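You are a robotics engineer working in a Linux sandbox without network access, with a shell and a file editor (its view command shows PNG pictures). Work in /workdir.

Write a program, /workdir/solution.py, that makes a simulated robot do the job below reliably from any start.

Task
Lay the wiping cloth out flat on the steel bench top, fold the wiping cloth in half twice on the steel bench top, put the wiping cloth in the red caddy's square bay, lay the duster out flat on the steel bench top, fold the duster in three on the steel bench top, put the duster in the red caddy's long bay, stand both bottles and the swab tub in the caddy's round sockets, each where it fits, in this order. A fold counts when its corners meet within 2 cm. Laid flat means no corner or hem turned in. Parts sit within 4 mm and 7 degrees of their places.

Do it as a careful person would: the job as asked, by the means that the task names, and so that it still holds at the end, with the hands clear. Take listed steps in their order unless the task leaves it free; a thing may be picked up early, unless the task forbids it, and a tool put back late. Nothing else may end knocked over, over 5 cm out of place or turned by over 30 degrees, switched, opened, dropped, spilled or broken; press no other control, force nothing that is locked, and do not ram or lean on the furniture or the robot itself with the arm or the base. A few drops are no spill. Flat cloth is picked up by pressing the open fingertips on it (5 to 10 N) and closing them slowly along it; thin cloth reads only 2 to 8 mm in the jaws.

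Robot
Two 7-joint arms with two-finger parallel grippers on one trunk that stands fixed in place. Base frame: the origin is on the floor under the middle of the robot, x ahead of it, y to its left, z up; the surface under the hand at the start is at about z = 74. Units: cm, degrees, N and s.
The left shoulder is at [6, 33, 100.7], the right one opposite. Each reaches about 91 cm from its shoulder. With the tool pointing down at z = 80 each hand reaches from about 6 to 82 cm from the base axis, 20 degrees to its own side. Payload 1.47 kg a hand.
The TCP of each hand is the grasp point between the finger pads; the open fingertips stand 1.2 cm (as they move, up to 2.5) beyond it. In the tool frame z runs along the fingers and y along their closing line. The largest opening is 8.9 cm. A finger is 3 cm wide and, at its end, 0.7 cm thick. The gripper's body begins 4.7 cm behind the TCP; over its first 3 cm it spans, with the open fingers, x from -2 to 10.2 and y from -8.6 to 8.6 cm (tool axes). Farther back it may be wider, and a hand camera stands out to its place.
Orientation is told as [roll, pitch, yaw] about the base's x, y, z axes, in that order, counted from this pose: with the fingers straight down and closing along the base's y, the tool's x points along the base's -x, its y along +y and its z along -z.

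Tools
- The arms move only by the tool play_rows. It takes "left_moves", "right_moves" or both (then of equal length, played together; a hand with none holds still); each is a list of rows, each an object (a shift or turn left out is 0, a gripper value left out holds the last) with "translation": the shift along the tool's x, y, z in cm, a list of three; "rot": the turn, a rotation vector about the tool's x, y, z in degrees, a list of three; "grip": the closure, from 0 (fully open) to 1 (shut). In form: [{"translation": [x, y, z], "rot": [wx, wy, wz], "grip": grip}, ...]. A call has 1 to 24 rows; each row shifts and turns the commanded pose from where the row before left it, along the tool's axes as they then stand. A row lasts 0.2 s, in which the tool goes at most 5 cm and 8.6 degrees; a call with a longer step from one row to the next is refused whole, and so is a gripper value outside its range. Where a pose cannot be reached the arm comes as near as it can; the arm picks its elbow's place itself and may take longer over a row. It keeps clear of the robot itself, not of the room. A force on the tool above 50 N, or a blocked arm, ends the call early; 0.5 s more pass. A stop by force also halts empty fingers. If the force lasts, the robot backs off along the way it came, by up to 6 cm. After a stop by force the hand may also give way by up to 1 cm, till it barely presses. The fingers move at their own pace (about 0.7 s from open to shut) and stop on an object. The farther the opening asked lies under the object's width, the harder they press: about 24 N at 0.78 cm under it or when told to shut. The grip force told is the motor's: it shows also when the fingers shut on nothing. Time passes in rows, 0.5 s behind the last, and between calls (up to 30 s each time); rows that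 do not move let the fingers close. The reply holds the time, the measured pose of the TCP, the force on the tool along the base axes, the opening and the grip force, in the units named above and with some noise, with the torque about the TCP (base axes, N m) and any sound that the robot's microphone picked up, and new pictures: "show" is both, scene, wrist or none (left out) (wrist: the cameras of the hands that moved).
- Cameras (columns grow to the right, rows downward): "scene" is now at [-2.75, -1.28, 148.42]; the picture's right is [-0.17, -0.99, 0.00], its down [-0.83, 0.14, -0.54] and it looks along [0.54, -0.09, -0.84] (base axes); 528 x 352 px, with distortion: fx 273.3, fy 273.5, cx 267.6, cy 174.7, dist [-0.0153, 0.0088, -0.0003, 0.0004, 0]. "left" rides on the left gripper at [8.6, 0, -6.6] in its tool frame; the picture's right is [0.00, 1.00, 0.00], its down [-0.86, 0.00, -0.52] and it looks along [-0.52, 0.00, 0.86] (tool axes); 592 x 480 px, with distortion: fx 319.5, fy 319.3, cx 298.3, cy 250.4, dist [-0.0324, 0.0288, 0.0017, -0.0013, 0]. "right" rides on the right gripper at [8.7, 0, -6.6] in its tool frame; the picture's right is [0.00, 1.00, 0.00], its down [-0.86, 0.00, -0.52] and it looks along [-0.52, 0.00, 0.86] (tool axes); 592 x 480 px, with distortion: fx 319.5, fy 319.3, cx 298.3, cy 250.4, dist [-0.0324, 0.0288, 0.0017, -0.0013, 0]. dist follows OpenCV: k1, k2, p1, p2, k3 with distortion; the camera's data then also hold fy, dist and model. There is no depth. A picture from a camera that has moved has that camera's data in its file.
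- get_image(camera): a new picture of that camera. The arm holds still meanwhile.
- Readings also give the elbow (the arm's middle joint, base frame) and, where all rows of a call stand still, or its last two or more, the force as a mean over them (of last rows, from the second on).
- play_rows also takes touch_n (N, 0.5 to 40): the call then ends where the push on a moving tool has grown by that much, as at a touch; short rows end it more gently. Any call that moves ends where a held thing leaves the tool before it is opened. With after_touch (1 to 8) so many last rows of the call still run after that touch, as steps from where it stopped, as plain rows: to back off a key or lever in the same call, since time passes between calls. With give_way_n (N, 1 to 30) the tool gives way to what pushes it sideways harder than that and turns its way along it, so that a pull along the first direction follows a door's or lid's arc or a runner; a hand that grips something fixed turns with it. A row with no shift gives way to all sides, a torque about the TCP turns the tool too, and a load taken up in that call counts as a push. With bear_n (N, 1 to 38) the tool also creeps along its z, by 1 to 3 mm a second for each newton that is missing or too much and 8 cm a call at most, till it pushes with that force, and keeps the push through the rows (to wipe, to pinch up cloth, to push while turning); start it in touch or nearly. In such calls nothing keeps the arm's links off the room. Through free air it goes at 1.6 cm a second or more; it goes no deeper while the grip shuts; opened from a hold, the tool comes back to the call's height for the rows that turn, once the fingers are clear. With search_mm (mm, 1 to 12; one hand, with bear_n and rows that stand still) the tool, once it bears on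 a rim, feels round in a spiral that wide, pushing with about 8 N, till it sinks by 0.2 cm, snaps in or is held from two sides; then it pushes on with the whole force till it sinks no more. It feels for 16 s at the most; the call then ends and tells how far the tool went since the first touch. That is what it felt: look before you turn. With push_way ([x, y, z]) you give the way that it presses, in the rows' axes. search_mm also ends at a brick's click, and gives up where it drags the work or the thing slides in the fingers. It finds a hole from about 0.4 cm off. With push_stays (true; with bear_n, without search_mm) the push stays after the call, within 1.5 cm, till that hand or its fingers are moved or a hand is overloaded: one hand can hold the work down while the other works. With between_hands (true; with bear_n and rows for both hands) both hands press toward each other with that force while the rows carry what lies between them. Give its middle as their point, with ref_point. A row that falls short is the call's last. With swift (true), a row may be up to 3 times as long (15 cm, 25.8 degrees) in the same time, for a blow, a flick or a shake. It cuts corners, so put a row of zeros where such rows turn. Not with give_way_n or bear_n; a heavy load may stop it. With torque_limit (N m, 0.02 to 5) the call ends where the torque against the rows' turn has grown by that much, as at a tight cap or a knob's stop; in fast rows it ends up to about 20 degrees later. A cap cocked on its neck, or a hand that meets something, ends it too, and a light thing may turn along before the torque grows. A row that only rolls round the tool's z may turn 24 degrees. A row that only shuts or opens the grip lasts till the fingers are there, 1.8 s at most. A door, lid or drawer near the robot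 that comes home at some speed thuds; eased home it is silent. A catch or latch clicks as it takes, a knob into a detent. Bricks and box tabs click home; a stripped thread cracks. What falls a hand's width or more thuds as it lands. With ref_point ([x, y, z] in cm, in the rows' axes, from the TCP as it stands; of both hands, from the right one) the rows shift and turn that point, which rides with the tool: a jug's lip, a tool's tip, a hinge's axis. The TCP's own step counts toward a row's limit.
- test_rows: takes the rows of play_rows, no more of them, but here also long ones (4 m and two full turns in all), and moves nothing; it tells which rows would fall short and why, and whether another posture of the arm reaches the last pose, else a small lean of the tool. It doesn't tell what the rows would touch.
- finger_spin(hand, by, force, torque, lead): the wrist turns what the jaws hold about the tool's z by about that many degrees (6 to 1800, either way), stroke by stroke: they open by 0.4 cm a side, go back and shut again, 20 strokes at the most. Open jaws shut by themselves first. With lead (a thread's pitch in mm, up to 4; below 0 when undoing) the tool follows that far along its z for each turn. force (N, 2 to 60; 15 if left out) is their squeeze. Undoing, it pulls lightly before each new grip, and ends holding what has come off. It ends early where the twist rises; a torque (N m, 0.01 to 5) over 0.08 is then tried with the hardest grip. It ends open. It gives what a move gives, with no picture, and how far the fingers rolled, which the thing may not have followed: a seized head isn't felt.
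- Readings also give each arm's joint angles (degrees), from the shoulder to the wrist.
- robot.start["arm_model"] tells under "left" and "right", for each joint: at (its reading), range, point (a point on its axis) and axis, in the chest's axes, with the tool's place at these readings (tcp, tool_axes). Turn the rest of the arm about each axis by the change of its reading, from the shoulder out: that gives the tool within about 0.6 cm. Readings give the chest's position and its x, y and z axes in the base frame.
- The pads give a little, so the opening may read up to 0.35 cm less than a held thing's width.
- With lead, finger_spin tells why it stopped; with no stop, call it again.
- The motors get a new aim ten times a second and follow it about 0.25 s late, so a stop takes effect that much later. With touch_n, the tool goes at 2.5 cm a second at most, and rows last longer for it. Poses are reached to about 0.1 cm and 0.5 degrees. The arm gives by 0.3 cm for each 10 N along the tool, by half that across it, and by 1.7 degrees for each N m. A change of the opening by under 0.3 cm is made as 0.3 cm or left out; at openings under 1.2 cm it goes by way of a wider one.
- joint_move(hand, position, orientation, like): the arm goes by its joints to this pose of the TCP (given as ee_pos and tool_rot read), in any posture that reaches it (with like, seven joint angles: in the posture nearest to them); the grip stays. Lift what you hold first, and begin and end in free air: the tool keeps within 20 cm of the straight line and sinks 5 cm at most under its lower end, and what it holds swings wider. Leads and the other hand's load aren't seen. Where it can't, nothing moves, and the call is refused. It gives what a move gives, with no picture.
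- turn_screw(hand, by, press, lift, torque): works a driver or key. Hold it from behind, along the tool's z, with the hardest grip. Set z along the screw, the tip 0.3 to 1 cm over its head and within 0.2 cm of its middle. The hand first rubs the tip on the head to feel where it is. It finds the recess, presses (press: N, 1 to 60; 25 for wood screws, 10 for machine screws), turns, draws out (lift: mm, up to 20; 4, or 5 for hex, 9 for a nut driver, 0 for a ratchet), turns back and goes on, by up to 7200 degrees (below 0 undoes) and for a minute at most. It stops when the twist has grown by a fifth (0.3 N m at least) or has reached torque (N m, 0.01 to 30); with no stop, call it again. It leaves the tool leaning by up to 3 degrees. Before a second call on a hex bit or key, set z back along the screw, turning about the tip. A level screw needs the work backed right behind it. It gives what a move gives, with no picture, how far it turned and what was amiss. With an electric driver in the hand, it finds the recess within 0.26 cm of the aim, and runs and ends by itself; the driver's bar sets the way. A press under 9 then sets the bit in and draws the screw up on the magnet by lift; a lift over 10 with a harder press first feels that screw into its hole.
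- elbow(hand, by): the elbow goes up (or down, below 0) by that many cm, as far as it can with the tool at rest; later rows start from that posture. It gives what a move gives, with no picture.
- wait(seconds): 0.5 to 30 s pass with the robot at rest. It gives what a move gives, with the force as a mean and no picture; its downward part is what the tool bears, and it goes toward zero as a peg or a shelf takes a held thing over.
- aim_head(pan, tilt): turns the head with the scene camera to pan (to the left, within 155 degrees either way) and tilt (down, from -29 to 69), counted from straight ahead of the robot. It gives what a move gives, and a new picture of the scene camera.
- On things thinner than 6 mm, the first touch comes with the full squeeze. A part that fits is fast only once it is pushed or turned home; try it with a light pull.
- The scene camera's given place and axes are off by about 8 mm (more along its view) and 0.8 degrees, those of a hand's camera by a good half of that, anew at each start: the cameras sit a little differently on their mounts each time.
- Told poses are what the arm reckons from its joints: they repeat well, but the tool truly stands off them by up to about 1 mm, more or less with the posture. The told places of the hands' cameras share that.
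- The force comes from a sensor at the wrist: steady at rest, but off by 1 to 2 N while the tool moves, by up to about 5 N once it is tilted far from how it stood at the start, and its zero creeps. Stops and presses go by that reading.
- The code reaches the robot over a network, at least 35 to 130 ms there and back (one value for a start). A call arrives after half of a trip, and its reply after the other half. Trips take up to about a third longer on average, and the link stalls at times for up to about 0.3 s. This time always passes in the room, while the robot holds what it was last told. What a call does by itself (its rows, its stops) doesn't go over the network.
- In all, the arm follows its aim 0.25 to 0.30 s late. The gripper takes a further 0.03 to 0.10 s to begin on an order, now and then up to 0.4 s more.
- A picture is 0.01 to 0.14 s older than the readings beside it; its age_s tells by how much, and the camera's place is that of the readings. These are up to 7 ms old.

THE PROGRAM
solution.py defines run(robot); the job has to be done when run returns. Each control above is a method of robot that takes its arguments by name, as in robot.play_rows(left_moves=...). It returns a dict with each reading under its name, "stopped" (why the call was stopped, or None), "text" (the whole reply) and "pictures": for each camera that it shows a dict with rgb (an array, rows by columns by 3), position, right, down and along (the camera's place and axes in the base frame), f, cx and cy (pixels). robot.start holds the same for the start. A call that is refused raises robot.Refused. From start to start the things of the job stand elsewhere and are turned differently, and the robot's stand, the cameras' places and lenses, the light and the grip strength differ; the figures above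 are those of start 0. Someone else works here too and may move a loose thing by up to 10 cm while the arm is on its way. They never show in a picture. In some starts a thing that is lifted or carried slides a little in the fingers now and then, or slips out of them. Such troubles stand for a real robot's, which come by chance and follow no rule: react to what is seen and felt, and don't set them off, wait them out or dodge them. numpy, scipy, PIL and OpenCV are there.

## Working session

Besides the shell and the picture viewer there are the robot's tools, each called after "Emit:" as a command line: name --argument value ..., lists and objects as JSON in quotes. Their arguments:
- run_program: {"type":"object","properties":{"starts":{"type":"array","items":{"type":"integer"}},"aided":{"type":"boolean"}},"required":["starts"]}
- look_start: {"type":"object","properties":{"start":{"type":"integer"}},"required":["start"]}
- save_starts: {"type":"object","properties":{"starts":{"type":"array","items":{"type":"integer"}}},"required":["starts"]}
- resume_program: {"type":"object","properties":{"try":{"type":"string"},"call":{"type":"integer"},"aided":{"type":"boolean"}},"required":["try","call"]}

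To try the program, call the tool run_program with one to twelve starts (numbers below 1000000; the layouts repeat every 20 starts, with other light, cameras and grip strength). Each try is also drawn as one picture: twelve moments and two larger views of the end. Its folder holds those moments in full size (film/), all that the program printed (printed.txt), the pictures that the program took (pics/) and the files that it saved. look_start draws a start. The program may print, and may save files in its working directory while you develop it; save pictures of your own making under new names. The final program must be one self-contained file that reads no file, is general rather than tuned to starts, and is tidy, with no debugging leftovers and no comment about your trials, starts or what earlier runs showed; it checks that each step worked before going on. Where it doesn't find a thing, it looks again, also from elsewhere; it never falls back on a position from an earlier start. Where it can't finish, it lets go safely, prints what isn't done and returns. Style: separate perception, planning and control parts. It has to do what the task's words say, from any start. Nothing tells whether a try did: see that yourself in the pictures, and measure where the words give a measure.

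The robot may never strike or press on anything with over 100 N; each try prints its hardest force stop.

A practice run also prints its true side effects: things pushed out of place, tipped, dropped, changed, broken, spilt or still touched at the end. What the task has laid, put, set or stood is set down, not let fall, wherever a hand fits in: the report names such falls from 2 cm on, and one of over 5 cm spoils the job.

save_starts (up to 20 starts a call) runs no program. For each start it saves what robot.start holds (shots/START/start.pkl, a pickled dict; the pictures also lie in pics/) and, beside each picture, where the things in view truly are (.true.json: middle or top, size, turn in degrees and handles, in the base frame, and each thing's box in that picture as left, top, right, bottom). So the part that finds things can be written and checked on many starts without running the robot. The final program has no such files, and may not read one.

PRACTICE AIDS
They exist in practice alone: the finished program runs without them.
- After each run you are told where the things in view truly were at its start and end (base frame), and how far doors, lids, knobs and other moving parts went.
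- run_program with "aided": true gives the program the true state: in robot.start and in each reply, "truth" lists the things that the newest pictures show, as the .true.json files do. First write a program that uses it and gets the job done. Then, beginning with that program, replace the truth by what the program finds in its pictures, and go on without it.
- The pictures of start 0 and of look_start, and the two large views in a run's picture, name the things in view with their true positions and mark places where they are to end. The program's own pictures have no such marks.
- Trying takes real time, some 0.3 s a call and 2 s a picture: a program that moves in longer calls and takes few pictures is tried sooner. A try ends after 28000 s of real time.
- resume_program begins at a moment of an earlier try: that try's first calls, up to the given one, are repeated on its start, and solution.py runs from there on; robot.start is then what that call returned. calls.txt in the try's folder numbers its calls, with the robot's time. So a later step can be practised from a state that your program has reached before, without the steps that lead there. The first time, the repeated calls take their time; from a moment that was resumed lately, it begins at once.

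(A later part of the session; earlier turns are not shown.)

```bash
cd /workdir; for s in 0 2 4 7 13 15; do echo == $s; cut -c1-260 runs/023_start$s/log.txt; done
```

```text
== 0
[13] t=14 r=21 elbow right [-0.29, -43.91, 127.7]
[14] t=16 r=22    -> [-0.49, -38.5, 129.21]
[14] t=16 r=22    ! right hand out of reach, approached as far as the arm can: row 1
[16] t=19 r=25 elbow left [-8.81, 48.0, 121.78]
[17] t=20 r=26    -> [-9.0, 46.91, 122.41]
[17] t=20 r=26    ! left hand out of reach, approached as far as the arm can: row 1
[23] t=29 r=37 VARIANT E
[26] t=33 r=41 SEE yellow area 0.22 open 0.24 top 81.1 [[55.7, 29.6, 74.5], [56.5, 20.4, 74.1], [58.2, 7.1, 74.1], [54.9, 22.5, 77.9]] 
[37] t=51 r=96 SEE blue area 0.33 open 0.34 top 79.9 [[28.6, 28.5, 74.2], [30.3, 18.9, 74.1], [39.1, 6.9, 74.1], [39.1, 27.9, 74.1]] 
[43] t=62 r=128 pinched | l tip [38.2 22.1 75.2] yaw 171 F [ 0.2 -0.1 -0.2] w 0.26 | r tip [37.9 11.4 75.1] yaw 191 F [ 0.  -0.4 -0.1] w 0.26
[47] t=72 r=200 taut 18.9 0.26 0.26
[56] t=98 r=313 SEE blue area 0.90 open 0.9 top 76.2 [[27.9, 11.3, 74.2], [39.7, -15.4, 74.1], [60.6, -4.0, 74.1], [55.4, 19.7, 74.1]] quad sides [29.5 27.8 26.8 29.2] dents [0.7 0.6 1.7 0.5] wav 0.8 skew 1.4
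[62] t=109 r=337 pinched | l tip [32.7  8.5 75.2] yaw 66 F [ 0.2  0.2 -0.2] w 0.16 | r tip [41.  -9.9 75.1] yaw 158 F [ 0.1 -0.5  0. ] w 0.26
[66] t=116 r=368 taut 21.9 0.13 0.26
[75] t=138 r=428 SEE blue area 0.97 open 0.98 top 75.5 [[24.1, 11.3, 74.8], [33.8, -15.8, 74.2], [59.4, -7.4, 74.1], [51.2, 19.7, 74.1]] quad sides [29.9 29.2 29.2 29.4] dents [0.6 1.4 1.  0.6] wav 0.4 skew 0.7
[81] t=149 r=448 pinched | l tip [53.5  5.6 75.1] yaw 198 F [ 0.  -0.3 -0.2] w 0.26 | r tip [30.4 -1.9 75.4] yaw 198 F [ 0.2 -0.2 -0.1] w 0.26
[83] t=152 r=458 NOTE hung [[27.9, -1.8, 76.0], [29.1, -2.1, 76.2], [55.5, 6.3, 76.0], [55.2, 6.6, 75.7]] 0.1 0.26 0.26
[92] t=170 r=498 SEE blue area 0.50 open 0.51 top 75.7 [[31.5, -6.6, 74.1], [32.7, -6.6, 74.8], [59.0, 2.2, 74.5], [59.4, 2.3, 74.1]] quad sides [29.6 14.8 30.1 14.7] dents [0.  0.  0.8 0.7] wav 0.5 skew 0.5
[92] t=170 r=498 FOLD2 5 13
[100] t=190 r=562 pinched | l tip [42.1  8.6 75.6] yaw 287 F [ 0.6 -0.9 -0.2] w 0.38 | r tip [45.  -0.6 75.8] yaw 107 F [-0.3  0.7  0.1] w 0.67
[102] t=192 r=583 NOTE hung [[45.2, -2.9, 75.5], [44.5, -3.4, 77.8], [46.7, -2.2, 76.6], [46.7, -1.9, 75.6]] 0.09 0.38 0.67
[110] t=208 r=665 SEE blue area 0.27 open 0.27 top 76.3 [[51.3, -2.0, 74.2], [49.2, -4.0, 74.1], [51.1, -2.2, 75.3], [51.5, -1.6, 74.3]] quad sides [15.2 15.  16.1 15.4] dents [0.  0.2 0.3 1.2] wav 0.8 skew 0.3
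[110] t=208 r=665 STOW lip 16.051788330078125 15.60927677154541
[120] t=227 r=709 pinched | r tip [36.2 -0.3 76.1] yaw 290 F [ 0.3 -0.3  0.1] w 0.32
[122] t=230 r=725 NOTE lifted [[44.2, -3.5, 81.4], [43.1, -4.8, 83.1], [46.0, -3.3, 83.2], [46.1, -2.6, 81.4]] 0.07 8.9 0.32
[130] t=247 r=773 STOWED [[41.1, -44.0, 74.7], [38.5, -45.2, 74.5], [40.2, -43.4, 74.8], [41.8, -42.6, 74.7]] 0.26 77.5
[130] t=247 r=773 DONE
== 2
[17] t=27 r=37 elbow left [-9.19, 44.98, 123.3]
[18] t=28 r=38    -> [-9.19, 44.98, 123.3]
[18] t=28 r=38    ! left hand out of reach, approached as far as the arm can: row 1
[24] t=35 r=50 VARIANT H
[27] t=39 r=55 SEE yellow area 0.21 open 0.23 top 79.1 [[57.7, 58.6, 74.4], [56.5, 50.8, 74.1], [52.8, 38.2, 74.1], [56.4, 52.6, 79.0]] 
[38] t=56 r=97 SEE blue area 0.36 open 0.36 top 79.2 [[30.5, 57.6, 74.1], [30.5, 49.3, 74.1], [34.3, 38.5, 74.1], [41.5, 54.3, 74.1]] 
[48] t=72 r=136 SEE blue area 0.49 open 0.5 top 77.0 [[30.5, 42.1, 74.1], [38.6, 35.7, 74.1], [45.7, 16.8, 74.1], [55.3, 35.5, 74.1]] 
[55] t=86 r=178 pinched | l tip [51.8 29.9 75.5] yaw 163 F [0.  0.  0.1] w 0.23 | r tip [47.5 18.9 75.5] yaw 134 F [0.  0.1 0.2] w 0.19
[59] t=95 r=213 taut 17.5 0.23 0.19
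[68] t=120 r=288 SEE blue area 0.82 open 0.83 top 76.3 [[27.3, 34.4, 74.2], [35.6, 6.3, 74.1], [59.9, 20.3, 74.1], [53.9, 33.5, 74.3]] 
[74] t=130 r=309 pinched | l tip [30.2 28.6 75.4] yaw 188 F [-0.5 -0.1 -0.3] w 0.23 | r tip [35.4 12.4 75.3] yaw 198 F [ 0.   0.  -0.2] w 0.23
[78] t=138 r=333 taut 19.2 0.23 0.23
[87] t=161 r=385 SEE blue area 0.91 open 0.91 top 75.9 [[25.1, 31.9, 74.3], [35.8, 7.5, 74.1], [58.5, 17.7, 74.1], [51.0, 39.4, 74.1]] quad sides [27.9 28.1 29.8 28.3] dents [0.4 1.8 2.2 2.2] wav 1.2 skew 0.1
[94] t=172 r=410 pinched | l tip [29.4 28.2 75.7] yaw 197 F [-0.3 -0.1 -0.1] w 0.27 | r tip [34.5 14.  75.6] yaw 196 F [ 0.  -0.1  0. ] w 0.23
[98] t=180 r=437 taut 18.8 0.27 0.23
[107] t=204 r=504 SEE blue area 0.94 open 0.95 top 76.1 [[24.0, 30.8, 74.1], [36.5, 6.6, 74.1], [61.2, 14.1, 74.1], [50.0, 38.5, 74.1]] quad sides [29.  29.1 29.8 28.6] dents [0.  3.2 0.6 2.1] wav 1.5 skew 0.6
[113] t=216 r=528 pinched | l tip [54.  26.3 75.3] yaw 200 F [-0.5 -0.3  0.2] w 0.23 | r tip [31.6 18.2 75.2] yaw 200 F [ 0.1  0.2 -0.1] w 0.23
[115] t=218 r=536 NOTE hung [[28.6, 17.7, 75.9], [30.4, 17.1, 76.2], [56.4, 27.7, 76.5], [55.7, 27.1, 76.0]] 0.1 0.23 0.23
[123] t=236 r=574 SEE blue area 0.50 open 0.5 top 75.6 [[31.4, 14.6, 74.1], [33.0, 14.9, 75.4], [59.5, 24.4, 75.2], [58.2, 24.1, 75.3]] quad sides [29.4 14.8 29.6 14.7] dents [0.  0.  0.5 0.1] wav 0.4 skew 0.0
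[123] t=236 r=574 FOLD2 5 13
[130] t=249 r=612 pinched | l tip [42.  29.7 75.6] yaw 289 F [-0.1 -3.3  0.2] w 0.42 | r tip [45.  21.  75.6] yaw 109 F [-1.2  2.5 -0.1] w 0.49
[132] t=252 r=630 NOTE hung [[44.6, 19.0, 74.9], [43.7, 18.4, 77.6], [46.6, 19.8, 75.4], [46.5, 19.9, 75.9]] 0.07 0.42 0.49
[138] t=264 r=698 elbow right [22.21, -24.9, 124.28]
[139] t=265 r=699    -> [17.72, -22.0, 125.7]
[139] t=265 r=699    ! right hand out of reach, approached as far as the arm can: row 1
[141] t=268 r=702 SEE blue area 0.26 open 0.26 top 76.5 [[51.6, 20.5, 74.1], [49.5, 18.6, 74.1], [51.7, 20.5, 75.0], [50.9, 21.5, 75.6]] quad sides [15.4 15.2 15.  14.9] dents [0.6 0.4 0.  0.4] wav 0.1 skew 0.0
[141] t=268 r=702 STOW top 15.472582817077637 15.41804027557373
[143] t=274 r=706    ! the right forearm leant on something, up to 78 N | stopped in row 5 (right hand): the arm was blocked; the commanded pose is now the measured one
[151] t=292 r=765 pinched | r tip [38.3 22.4 75.7] yaw 290 F [-0.2 -0.2 -0.2] w 0.34
[153] t=295 r=778 NOTE lifted [[45.9, 20.0, 79.3], [44.8, 20.0, 78.3], [47.6, 21.5, 80.9], [48.8, 22.8, 80.8]] 0.09 8.89 0.34
[162] t=314 r=825 STOWED [[43.7, -13.8, 74.5], [41.8, -13.8, 74.5], [42.8, -13.0, 74.7], [43.4, -12.0, 76.3]] 0.24 77.9
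[162] t=314 r=825 DONE
== 4
[15] t=16 r=28 elbow left [-7.19, 52.2, 119.32]
[16] t=17 r=29    -> [-9.2, 45.49, 123.12]
[16] t=17 r=29    ! left hand out of reach, approached as far as the arm can: row 1
[22] t=26 r=40 VARIANT C
[25] t=29 r=46 SEE yellow area 0.19 open 0.21 top 80.5 [[56.0, 34.2, 74.4], [58.0, 25.7, 74.1], [63.1, 16.2, 74.1], [58.7, 27.8, 77.8]] 
[36] t=46 r=84 SEE blue area 0.34 open 0.34 top 78.9 [[32.2, 30.1, 74.1], [29.7, 20.4, 74.1], [36.2, 10.8, 74.1], [44.6, 25.3, 74.1]] 
[36] t=46 r=85 elbow left [-6.1, 25.81, 126.9]
[37] t=47 r=86    -> [-6.31, 29.0, 127.5]
[37] t=47 r=86    ! left hand out of reach, approached as far as the arm can: row 1
[43] t=58 r=112 pinched | l tip [42.8 23.2 75.3] yaw 142 F [ 0.   0.  -0.1] w 0.27 | r tip [35.7 10.9 75.3] yaw 184 F [-0.4  0.1  0.6] w 0.24
[47] t=69 r=157 taut 22.0 0.27 0.24
[56] t=94 r=232 SEE blue area 0.95 open 0.94 top 75.5 [[25.6, 11.2, 74.1], [37.4, -14.5, 74.1], [63.0, -5.1, 74.1], [53.1, 19.0, 74.1]] quad sides [30.1 27.9 28.1 30.1] dents [0.3 1.4 0.  1.6] wav 0.4 skew 0.2
[62] t=105 r=258    ! stopped in row 3 (left hand): the held thing left the tool; the commanded pose is now the measured one
[62] t=105 r=258    follow: stopped in row 3 (left hand): the held thing left the tool;  goal {'left': (array([27.6,  9.6, 75.7]), 64), 'right': (array([ 37.5, -13. ,  75.6]), 156)} | l tip [27.5  9.8 75.3] yaw 64 F [ 0.1  0.1 -0.3] w 0.0 | r tip [ 37.3 -13.1 
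[62] t=105 r=258 pinched | l tip [27.5  9.8 75.3] yaw 64 F [ 0.1  0.1 -0.3] w 0.0 | r tip [ 37.3 -13.1  75.4] yaw 156 F [-0.2  0.6  0.1] w 0.24
[69] t=122 r=294 SEE blue area 0.98 open 0.97 top 75.3 [[23.8, 11.3, 74.4], [36.8, -12.8, 74.1], [62.1, -5.6, 74.1], [51.6, 19.9, 74.1]] quad sides [29.9 28.6 29.4 29.9] dents [0.  2.  0.2 1.3] wav 0.4 skew 0.8
[75] t=133 r=312 pinched | l tip [26.   9.8 75.5] yaw 66 F [-0.1  0.1 -0.1] w 0.17 | r tip [ 36.3 -12.2  75.5] yaw 157 F [-0.2  0.3  0. ] w 0.24
[79] t=140 r=334 taut 26.0 0.17 0.24
[85] t=160 r=387 elbow left [-8.0, 31.91, 126.88]
[86] t=161 r=388    -> [-4.49, 36.1, 128.42]
[86] t=161 r=388    ! left hand out of reach, approached as far as the arm can: row 1
[89] t=166 r=394 SEE blue area 0.99 open 0.97 top 75.2 [[27.0, 11.2, 74.7], [36.3, -13.5, 74.1], [62.7, -8.5, 74.1], [53.9, 18.6, 74.1]] quad sides [29.5 29.3 29.8 29.8] dents [0.9 2.1 0.3 1. ] wav 0.2 skew 0.5
[95] t=177 r=415 pinched | l tip [53.  16.5 75.2] yaw 152 F [ 0.2 -0.2  0. ] w 0.27 | r tip [60.5 -7.2 75.1] yaw 241 F [0.1 0.2 0.2] w 0.2
[99] t=183 r=435 taut 25.5 0.27 0.2
[108] t=205 r=487 SEE blue area 0.98 open 0.97 top 75.1 [[26.0, 11.3, 74.8], [37.5, -13.3, 74.1], [62.7, -4.7, 74.8], [52.2, 19.2, 74.1]] quad sides [30.2 28.9 29.4 30. ] dents [0.8 1.8 0.7 1.9] wav 0.2 skew 0.4
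[114] t=217 r=509 pinched | l tip [56.   7.  75.2] yaw 200 F [ 0.1  0.  -0.1] w 0.24 | r tip [32.9 -1.1 75.3] yaw 200 F [-0.1  0.2  0.4] w 0.24
[116] t=219 r=518 NOTE hung [[30.3, 0.0, 76.4], [33.4, -0.6, 77.8], [58.4, 7.1, 76.5], [57.4, 7.4, 77.0]] 0.09 0.24 0.24
[125] t=237 r=558 SEE blue area 0.51 open 0.51 top 75.5 [[31.7, -6.7, 74.1], [33.7, -5.0, 74.3], [59.1, 3.2, 75.5], [58.9, 3.2, 75.1]] quad sides [30.2 14.9 29.8 14.8] dents [0.  0.  0.7 0.4] wav 0.2 skew 0.3
[125] t=237 r=558 FOLD2 6.5 13
[133] t=252 r=605 pinched | l tip [42.   8.5 75.6] yaw 289 F [ 0.9 -3.   0.2] w 0.31 | r tip [44.9 -0.3 75.8] yaw 109 F [-1.2  3.2 -0.1] w 0.41
[135] t=254 r=616 NOTE hung [[44.8, 0.8, 75.7], [43.8, 1.0, 78.9], [47.0, -0.8, 76.6], [46.3, -0.6, 76.6]] 0.09 0.31 0.41
[143] t=270 r=663 SEE blue area 0.29 open 0.28 top 77.8 [[49.1, 0.7, 74.1], [45.8, 0.0, 74.2], [50.0, -1.6, 75.3], [49.4, -1.7, 75.0]] quad sides [15.7 15.8 17.  16.7] dents [1.1 0.3 0.5 1.9] wav 1.5 skew 1.7
[143] t=270 r=663 STOW mid 17.172101974487305 16.838085174560547
[150] t=285 r=695 pinched | r tip [40.6  2.8 75.7] yaw 200 F [-0.2  0.4  0. ] w 1.09
[152] t=288 r=707 NOTE lifted [[47.8, 3.1, 86.6], [37.7, -3.7, 76.2], [47.6, 1.2, 85.3], [47.1, 1.7, 85.4]] 0.12 8.87 1.09
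[159] t=301 r=746 STOWED [[40.7, -33.9, 74.5], [28.2, -37.1, 74.9], [39.0, -41.3, 74.5], [37.9, -38.3, 75.1]] 0.23 79.7
[159] t=301 r=746 DONE
== 7
[15] t=16 r=24 elbow left [-7.51, 51.28, 119.79]
[16] t=17 r=25    -> [-9.1, 46.0, 122.82]
[16] t=17 r=25    ! left hand out of reach, approached as far as the arm can: row 1
[22] t=25 r=37 VARIANT E
[25] t=29 r=43 SEE yellow area 0.21 open 0.23 top 80.5 [[59.3, 42.3, 74.4], [61.1, 33.0, 74.1], [60.6, 22.0, 74.1], [61.5, 35.7, 78.7]] 
[36] t=44 r=79 SEE blue area 0.36 open 0.37 top 78.8 [[30.1, 36.5, 74.1], [30.6, 27.5, 74.1], [38.3, 17.5, 74.1], [44.2, 35.6, 74.1]] 
[43] t=57 r=117 pinched | l tip [41.6 30.2 75.4] yaw 155 F [ 0.7  3.6 -0.8] w 0.24 | r tip [37.5 20.8 75.6] yaw 187 F [-0.9 -3.   0.6] w 0.27
[48] t=69 r=176 taut 19.2 0.24 0.27
[54] t=89 r=249 elbow right [18.98, -13.52, 118.99]
[55] t=90 r=250    -> [21.2, -18.49, 121.79]
[55] t=90 r=250    ! right hand out of reach, approached as far as the arm can: row 1
[58] t=94 r=257 SEE blue area 0.90 open 0.89 top 76.4 [[28.2, 19.5, 74.4], [35.6, -9.0, 74.1], [58.1, 1.2, 74.5], [54.8, 23.9, 74.1]] quad sides [29.8 24.1 29.5 30.7] dents [0.5 0.1 0.9 3.3] wav 1.3 skew 1.6
[58] t=94 r=257 elbow right [-0.2, -49.89, 124.4]
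[59] t=96 r=258    -> [-3.8, -42.49, 127.2]
[59] t=96 r=258    ! right hand out of reach, approached as far as the arm can: row 1
[65] t=105 r=280 pinched | l tip [32.6 16.1 75.3] yaw 236 F [-0.2 -0.2  0.3] w 0.2 | r tip [38.  -3.9 75.2] yaw 151 F [-0.1 -0.3  0. ] w 0.24
[69] t=111 r=315 taut 22.8 0.17 0.24
[78] t=130 r=363 SEE blue area 0.93 open 0.93 top 75.6 [[31.1, 7.9, 74.1], [34.0, -14.3, 74.2], [59.8, -2.1, 74.1], [50.2, 22.3, 74.1]] quad sides [27.8 29.2 30.4 28.9] dents [3.2 0.4 1.3 1.4] wav 1.5 skew 1.2
[78] t=130 r=363 elbow right [0.99, -51.71, 123.29]
[79] t=131 r=363    -> [-3.59, -43.11, 126.99]
[79] t=131 r=363    ! right hand out of reach, approached as far as the arm can: row 1
[85] t=142 r=381 pinched | l tip [55.2 -2.2 74.9] yaw 66 F [0.  0.1 0.1] w 0.24 | r tip [36.8 -9.8 75.4] yaw 156 F [ 0.1  0.4 -0.1] w 0.24
[89] t=150 r=409 taut 21.8 0.24 0.24
[98] t=169 r=461 SEE blue area 0.94 open 0.94 top 75.7 [[35.8, -9.5, 74.1], [63.5, -2.7, 74.2], [51.9, 23.3, 74.1], [27.7, 15.1, 74.1]] quad sides [29.6 29.9 29.5 27. ] dents [0.8 1.4 1.  0.1] wav 0.7 skew 1.3
[98] t=169 r=461 elbow right [2.28, -53.2, 122.28]
[99] t=171 r=462    -> [-5.19, -37.69, 127.9]
[99] t=171 r=462    ! right hand out of reach, approached as far as the arm can: row 1
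[105] t=181 r=483 pinched | l tip [50.8 18.7 75.1] yaw 157 F [0.  0.2 0.1] w 0.0 | r tip [58.7  0.1 74.8] yaw 245 F [-0.3 -0.2  0.1] w 0.27
[112] t=193 r=508 SEE blue area 0.90 open 0.9 top 76.1 [[36.4, -9.8, 74.1], [63.0, -1.6, 74.2], [50.7, 21.3, 74.1], [28.0, 14.9, 74.1]] quad sides [31.1 28.8 25.8 28.3] dents [1.6 2.1 0.7 1.1] wav 1.1 skew 1.2
[112] t=193 r=508 TROUBLE not flat
== 13
[0] t=0 r=0 elbow left [7.29, 45.4, 127.67]
[1] t=2 r=1    -> [5.2, 36.3, 130.31]
[1] t=2 r=1    ! left hand out of reach, approached as far as the arm can: row 1
[16] t=18 r=24 elbow left [-8.6, 48.51, 121.51]
[17] t=20 r=25    -> [-9.31, 45.3, 123.1]
[17] t=20 r=25    ! left hand out of reach, approached as far as the arm can: row 1
[23] t=27 r=34 VARIANT H
[26] t=31 r=40 SEE yellow area 0.19 open 0.22 top 79.0 [[61.9, 51.9, 74.5], [56.2, 44.8, 74.1], [51.5, 35.0, 74.1], [59.7, 47.0, 78.4]] 
[37] t=48 r=92 SEE blue area 0.37 open 0.37 top 79.1 [[29.2, 43.5, 74.1], [25.8, 34.1, 74.1], [35.4, 24.5, 74.1], [43.5, 39.3, 74.1]] 
[43] t=60 r=128 pinched | l tip [41.1 34.8 75.3] yaw 176 F [13.6 22.7 -6.9] w 0.27 | r tip [35.1 27.3 75.5] yaw 159 F [-13.2 -22.9   6.9] w 0.31
[44] t=61 r=135    ! left hand out of reach, approached as far as the arm can: row 2 (row 2: the arm would meet the other arm; short by 1.1 cm and 0.0 degrees) | stopped in row 2 (left hand): the arm was blocked (hand on the other arm); the commanded pose is n
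[44] t=61 r=135    follow: stopped in row 2 (left hand): the arm was blocked (hand on t goal {'left': (array([41.1, 34.8, 89.3]), 176), 'right': (array([35.1, 27.3, 89.5]), 159)} | l tip [41.1 34.7 75.4] yaw 176 F [ 0.6 -1.  -0.5] w 0.27 | r tip [35.  27.4 75.
[47] t=68 r=167 taut 12.7 0.27 0.31
[56] t=92 r=250 SEE blue area 0.68 open 0.67 top 78.4 [[28.2, 21.6, 74.1], [38.2, 6.8, 78.4], [57.0, 14.0, 74.1], [52.8, 29.5, 74.1]] quad sides [28.5 22.2 28.4 20. ] dents [1.4 0.3 1.3 0.9] wav 0.8 skew 1.3
[56] t=92 r=250 elbow left [4.08, 22.6, 128.51]
[57] t=93 r=251    -> [3.9, 28.0, 130.0]
[57] t=93 r=251    ! left hand out of reach, approached as far as the arm can: row 1
[57] t=93 r=251 elbow right [-6.59, -26.29, 126.8]
[58] t=94 r=253    -> [-6.52, -28.29, 127.3]
[58] t=94 r=253    ! right hand out of reach, approached as far as the arm can: row 1
[64] t=104 r=281 pinched | l tip [31.8 16.4 75.5] yaw 199 F [ 0.1 -0.3  0. ] w 0.27 | r tip [35.   5.8 75.5] yaw 238 F [-0.2  0.   0. ] w 0.0
[68] t=111 r=306 elbow left [-8.1, 27.62, 126.43]
[69] t=112 r=307    -> [-5.9, 32.19, 128.01]
[69] t=112 r=307    ! left hand out of reach, approached as far as the arm can: row 1
[73] t=118 r=313 SEE blue area 0.59 open 0.59 top 77.6 [[28.6, 18.8, 74.1], [37.5, 8.3, 77.6], [55.6, 12.8, 74.1], [53.5, 29.4, 74.1]] quad sides [28.3 15.9 28.5 21.6] dents [1.5 0.6 0.2 1. ] wav 0.8 skew 0.7
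[80] t=131 r=346 pinched | l tip [49.6 24.3 75.2] yaw 128 F [ 0.4 -0.6 -0.1] w 0.23 | r tip [34.8 19.2 75.2] yaw 112 F [-0.3  0.2  0.3] w 0.23
[84] t=141 r=390 taut 18.8 0.23 0.23
[90] t=161 r=443 elbow left [-0.49, 50.58, 123.8]
[91] t=163 r=443    -> [-3.99, 46.1, 125.5]
[91] t=163 r=443    ! left hand out of reach, approached as far as the arm can: row 1
[94] t=166 r=448 SEE blue area 0.91 open 0.91 top 76.3 [[35.0, -2.9, 74.1], [60.7, 8.9, 75.0], [47.6, 35.0, 74.1], [27.9, 22.3, 74.1]] quad sides [25.9 29.3 30.2 28.8] dents [1.1 0.7 0.8 1.5] wav 1.0 skew 2.6
[94] t=166 r=448 elbow right [5.02, -54.11, 121.69]
[95] t=168 r=450    -> [-2.49, -42.91, 127.41]
[95] t=168 r=450    ! right hand out of reach, approached as far as the arm can: row 1
[101] t=178 r=469 pinched | l tip [29.7 15.4 75.4] yaw 212 F [ 0.1 -0.6 -0.4] w 0.23 | r tip [34.7  2.9 75.3] yaw 204 F [-0.3  0.   0.1] w 0.27
[105] t=185 r=493 taut 16.7 0.23 0.27
[111] t=206 r=558 elbow left [0.09, 51.21, 123.49]
[112] t=207 r=559    -> [-2.92, 47.6, 125.09]
[112] t=207 r=559    ! left hand out of reach, approached as far as the arm can: row 1
[115] t=210 r=564 SEE blue area 0.90 open 0.91 top 76.5 [[34.6, -1.8, 74.2], [60.6, 9.7, 74.9], [48.1, 36.1, 74.1], [29.9, 21.0, 74.1]] quad sides [25.7 29.2 30.7 29.3] dents [2.8 0.4 0.8 1.5] wav 1.2 skew 2.3
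[115] t=210 r=564 TROUBLE not flat
== 15
[4] t=12 r=13 elbow right [0.01, -20.11, 126.81]
[5] t=13 r=14    -> [-1.68, -22.51, 127.39]
[5] t=13 r=14    ! right hand out of reach, approached as far as the arm can: row 1
[18] t=29 r=35 elbow left [-7.39, 51.7, 119.49]
[19] t=30 r=38    -> [-9.3, 45.1, 123.21]
[19] t=30 r=38    ! left hand out of reach, approached as far as the arm can: row 1
[25] t=38 r=55 VARIANT C
[26] t=38 r=56 elbow right [-10.5, -21.93, 122.8]
[27] t=41 r=57    -> [-8.29, -38.21, 126.31]
[27] t=41 r=57    ! right hand out of reach, approached as far as the arm can: row 1
[29] t=44 r=62 SEE yellow area 0.19 open 0.22 top 79.0 [[71.8, 49.1, 74.3], [68.8, 40.9, 74.1], [66.5, 29.9, 74.1], [70.5, 43.8, 77.5]] 
[40] t=62 r=114 SEE blue area 0.34 open 0.36 top 78.7 [[41.5, 50.1, 74.1], [38.3, 40.8, 74.1], [39.2, 26.9, 74.1], [54.4, 43.9, 74.1]] 
[47] t=75 r=145 pinched | l tip [52.1 42.  75.2] yaw 128 F [-0.1  0.7 -0.1] w 0.24 | r tip [40.5 29.4 75. ] yaw 158 F [0.1 0.2 0.2] w 0.2
[51] t=87 r=194 taut 24.7 0.2 0.2
[60] t=113 r=276 SEE blue area 0.94 open 0.95 top 75.2 [[34.0, 28.3, 74.1], [45.1, 1.1, 74.1], [70.9, 12.0, 74.1], [61.1, 36.3, 74.1]] quad sides [29.  28.9 28.9 28.6] dents [1.6 0.2 0.5 1.6] wav 0.3 skew 1.4
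[66] t=124 r=299 pinched | l tip [36.4 26.6 75.4] yaw 246 F [0.  0.3 0.3] w 0.24 | r tip [45.4  3.9 75.1] yaw 155 F [-0.3 -0.3  0. ] w 0.24
[70] t=130 r=321 taut 25.5 0.24 0.24
[79] t=150 r=379 SEE blue area 0.96 open 0.99 top 75.1 [[34.6, 28.4, 74.1], [45.0, 2.2, 74.1], [71.2, 11.7, 74.1], [61.2, 37.8, 74.1]] quad sides [29.2 29.4 29.6 28.9] dents [0.9 1.4 1.1 1. ] wav 0.2 skew 0.3
[86] t=168 r=418 pinched | l tip [64.1 23.9 75.5] yaw 200 F [ 0.4  0.3 -0.2] w 0.24 | r tip [41.5 15.6 75.5] yaw 200 F [ 0.3  0.3 -0.1] w 0.24
[88] t=170 r=427 NOTE hung [[39.1, 15.4, 75.9], [40.0, 15.5, 76.1], [66.8, 24.2, 76.2], [65.9, 24.2, 76.3]] 0.08 0.24 0.24
[96] t=189 r=468 SEE blue area 0.49 open 0.51 top 75.6 [[40.6, 9.7, 74.1], [41.4, 9.8, 74.2], [68.1, 19.5, 75.3], [67.4, 20.1, 75.1]] quad sides [29.6 14.9 29.3 14.7] dents [0.1 0.1 0.6 0.4] wav 0.1 skew 0.0
[96] t=189 r=468 FOLD2 5.5 16
[103] t=202 r=509 pinched | l tip [50.6 25.2 75.5] yaw 290 F [ 0.5 -0.6 -0.3] w 0.44 | r tip [53.9 16.3 75.5] yaw 110 F [-0.6  0.9  0.2] w 0.32
[105] t=205 r=525 NOTE hung [[52.1, 16.3, 74.1], [54.4, 13.9, 77.4], [55.6, 14.6, 76.4], [55.8, 16.4, 75.1]] 0.09 0.44 0.32
[113] t=221 r=584 SEE blue area 0.27 open 0.28 top 77.3 [[61.1, 20.8, 74.1], [58.5, 14.6, 74.1], [59.3, 15.0, 74.1], [60.1, 18.7, 75.1]] quad sides [15.3 15.9 18.  14.5] dents [0.6 0.7 1.3 2.9] wav 1.2 skew 1.1
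[113] t=221 r=584 STOW lip 17.586931228637695 15.632085800170898
[121] t=237 r=622 pinched | r tip [44.8 16.6 75.5] yaw 290 F [ 0.2 -0.4  0.1] w 0.24
[123] t=241 r=641 NOTE lifted [[54.9, 26.9, 74.1], [54.9, 14.0, 81.7], [56.3, 15.3, 83.3], [59.1, 22.2, 75.3]] 0.12 8.87 0.24
[132] t=257 r=689 STOWED [[47.0, 1.7, 74.1], [51.4, -18.7, 75.9], [50.0, -19.7, 74.6], [58.2, -2.8, 76.8]] 0.34 80.0
[132] t=257 r=689 DONE
```

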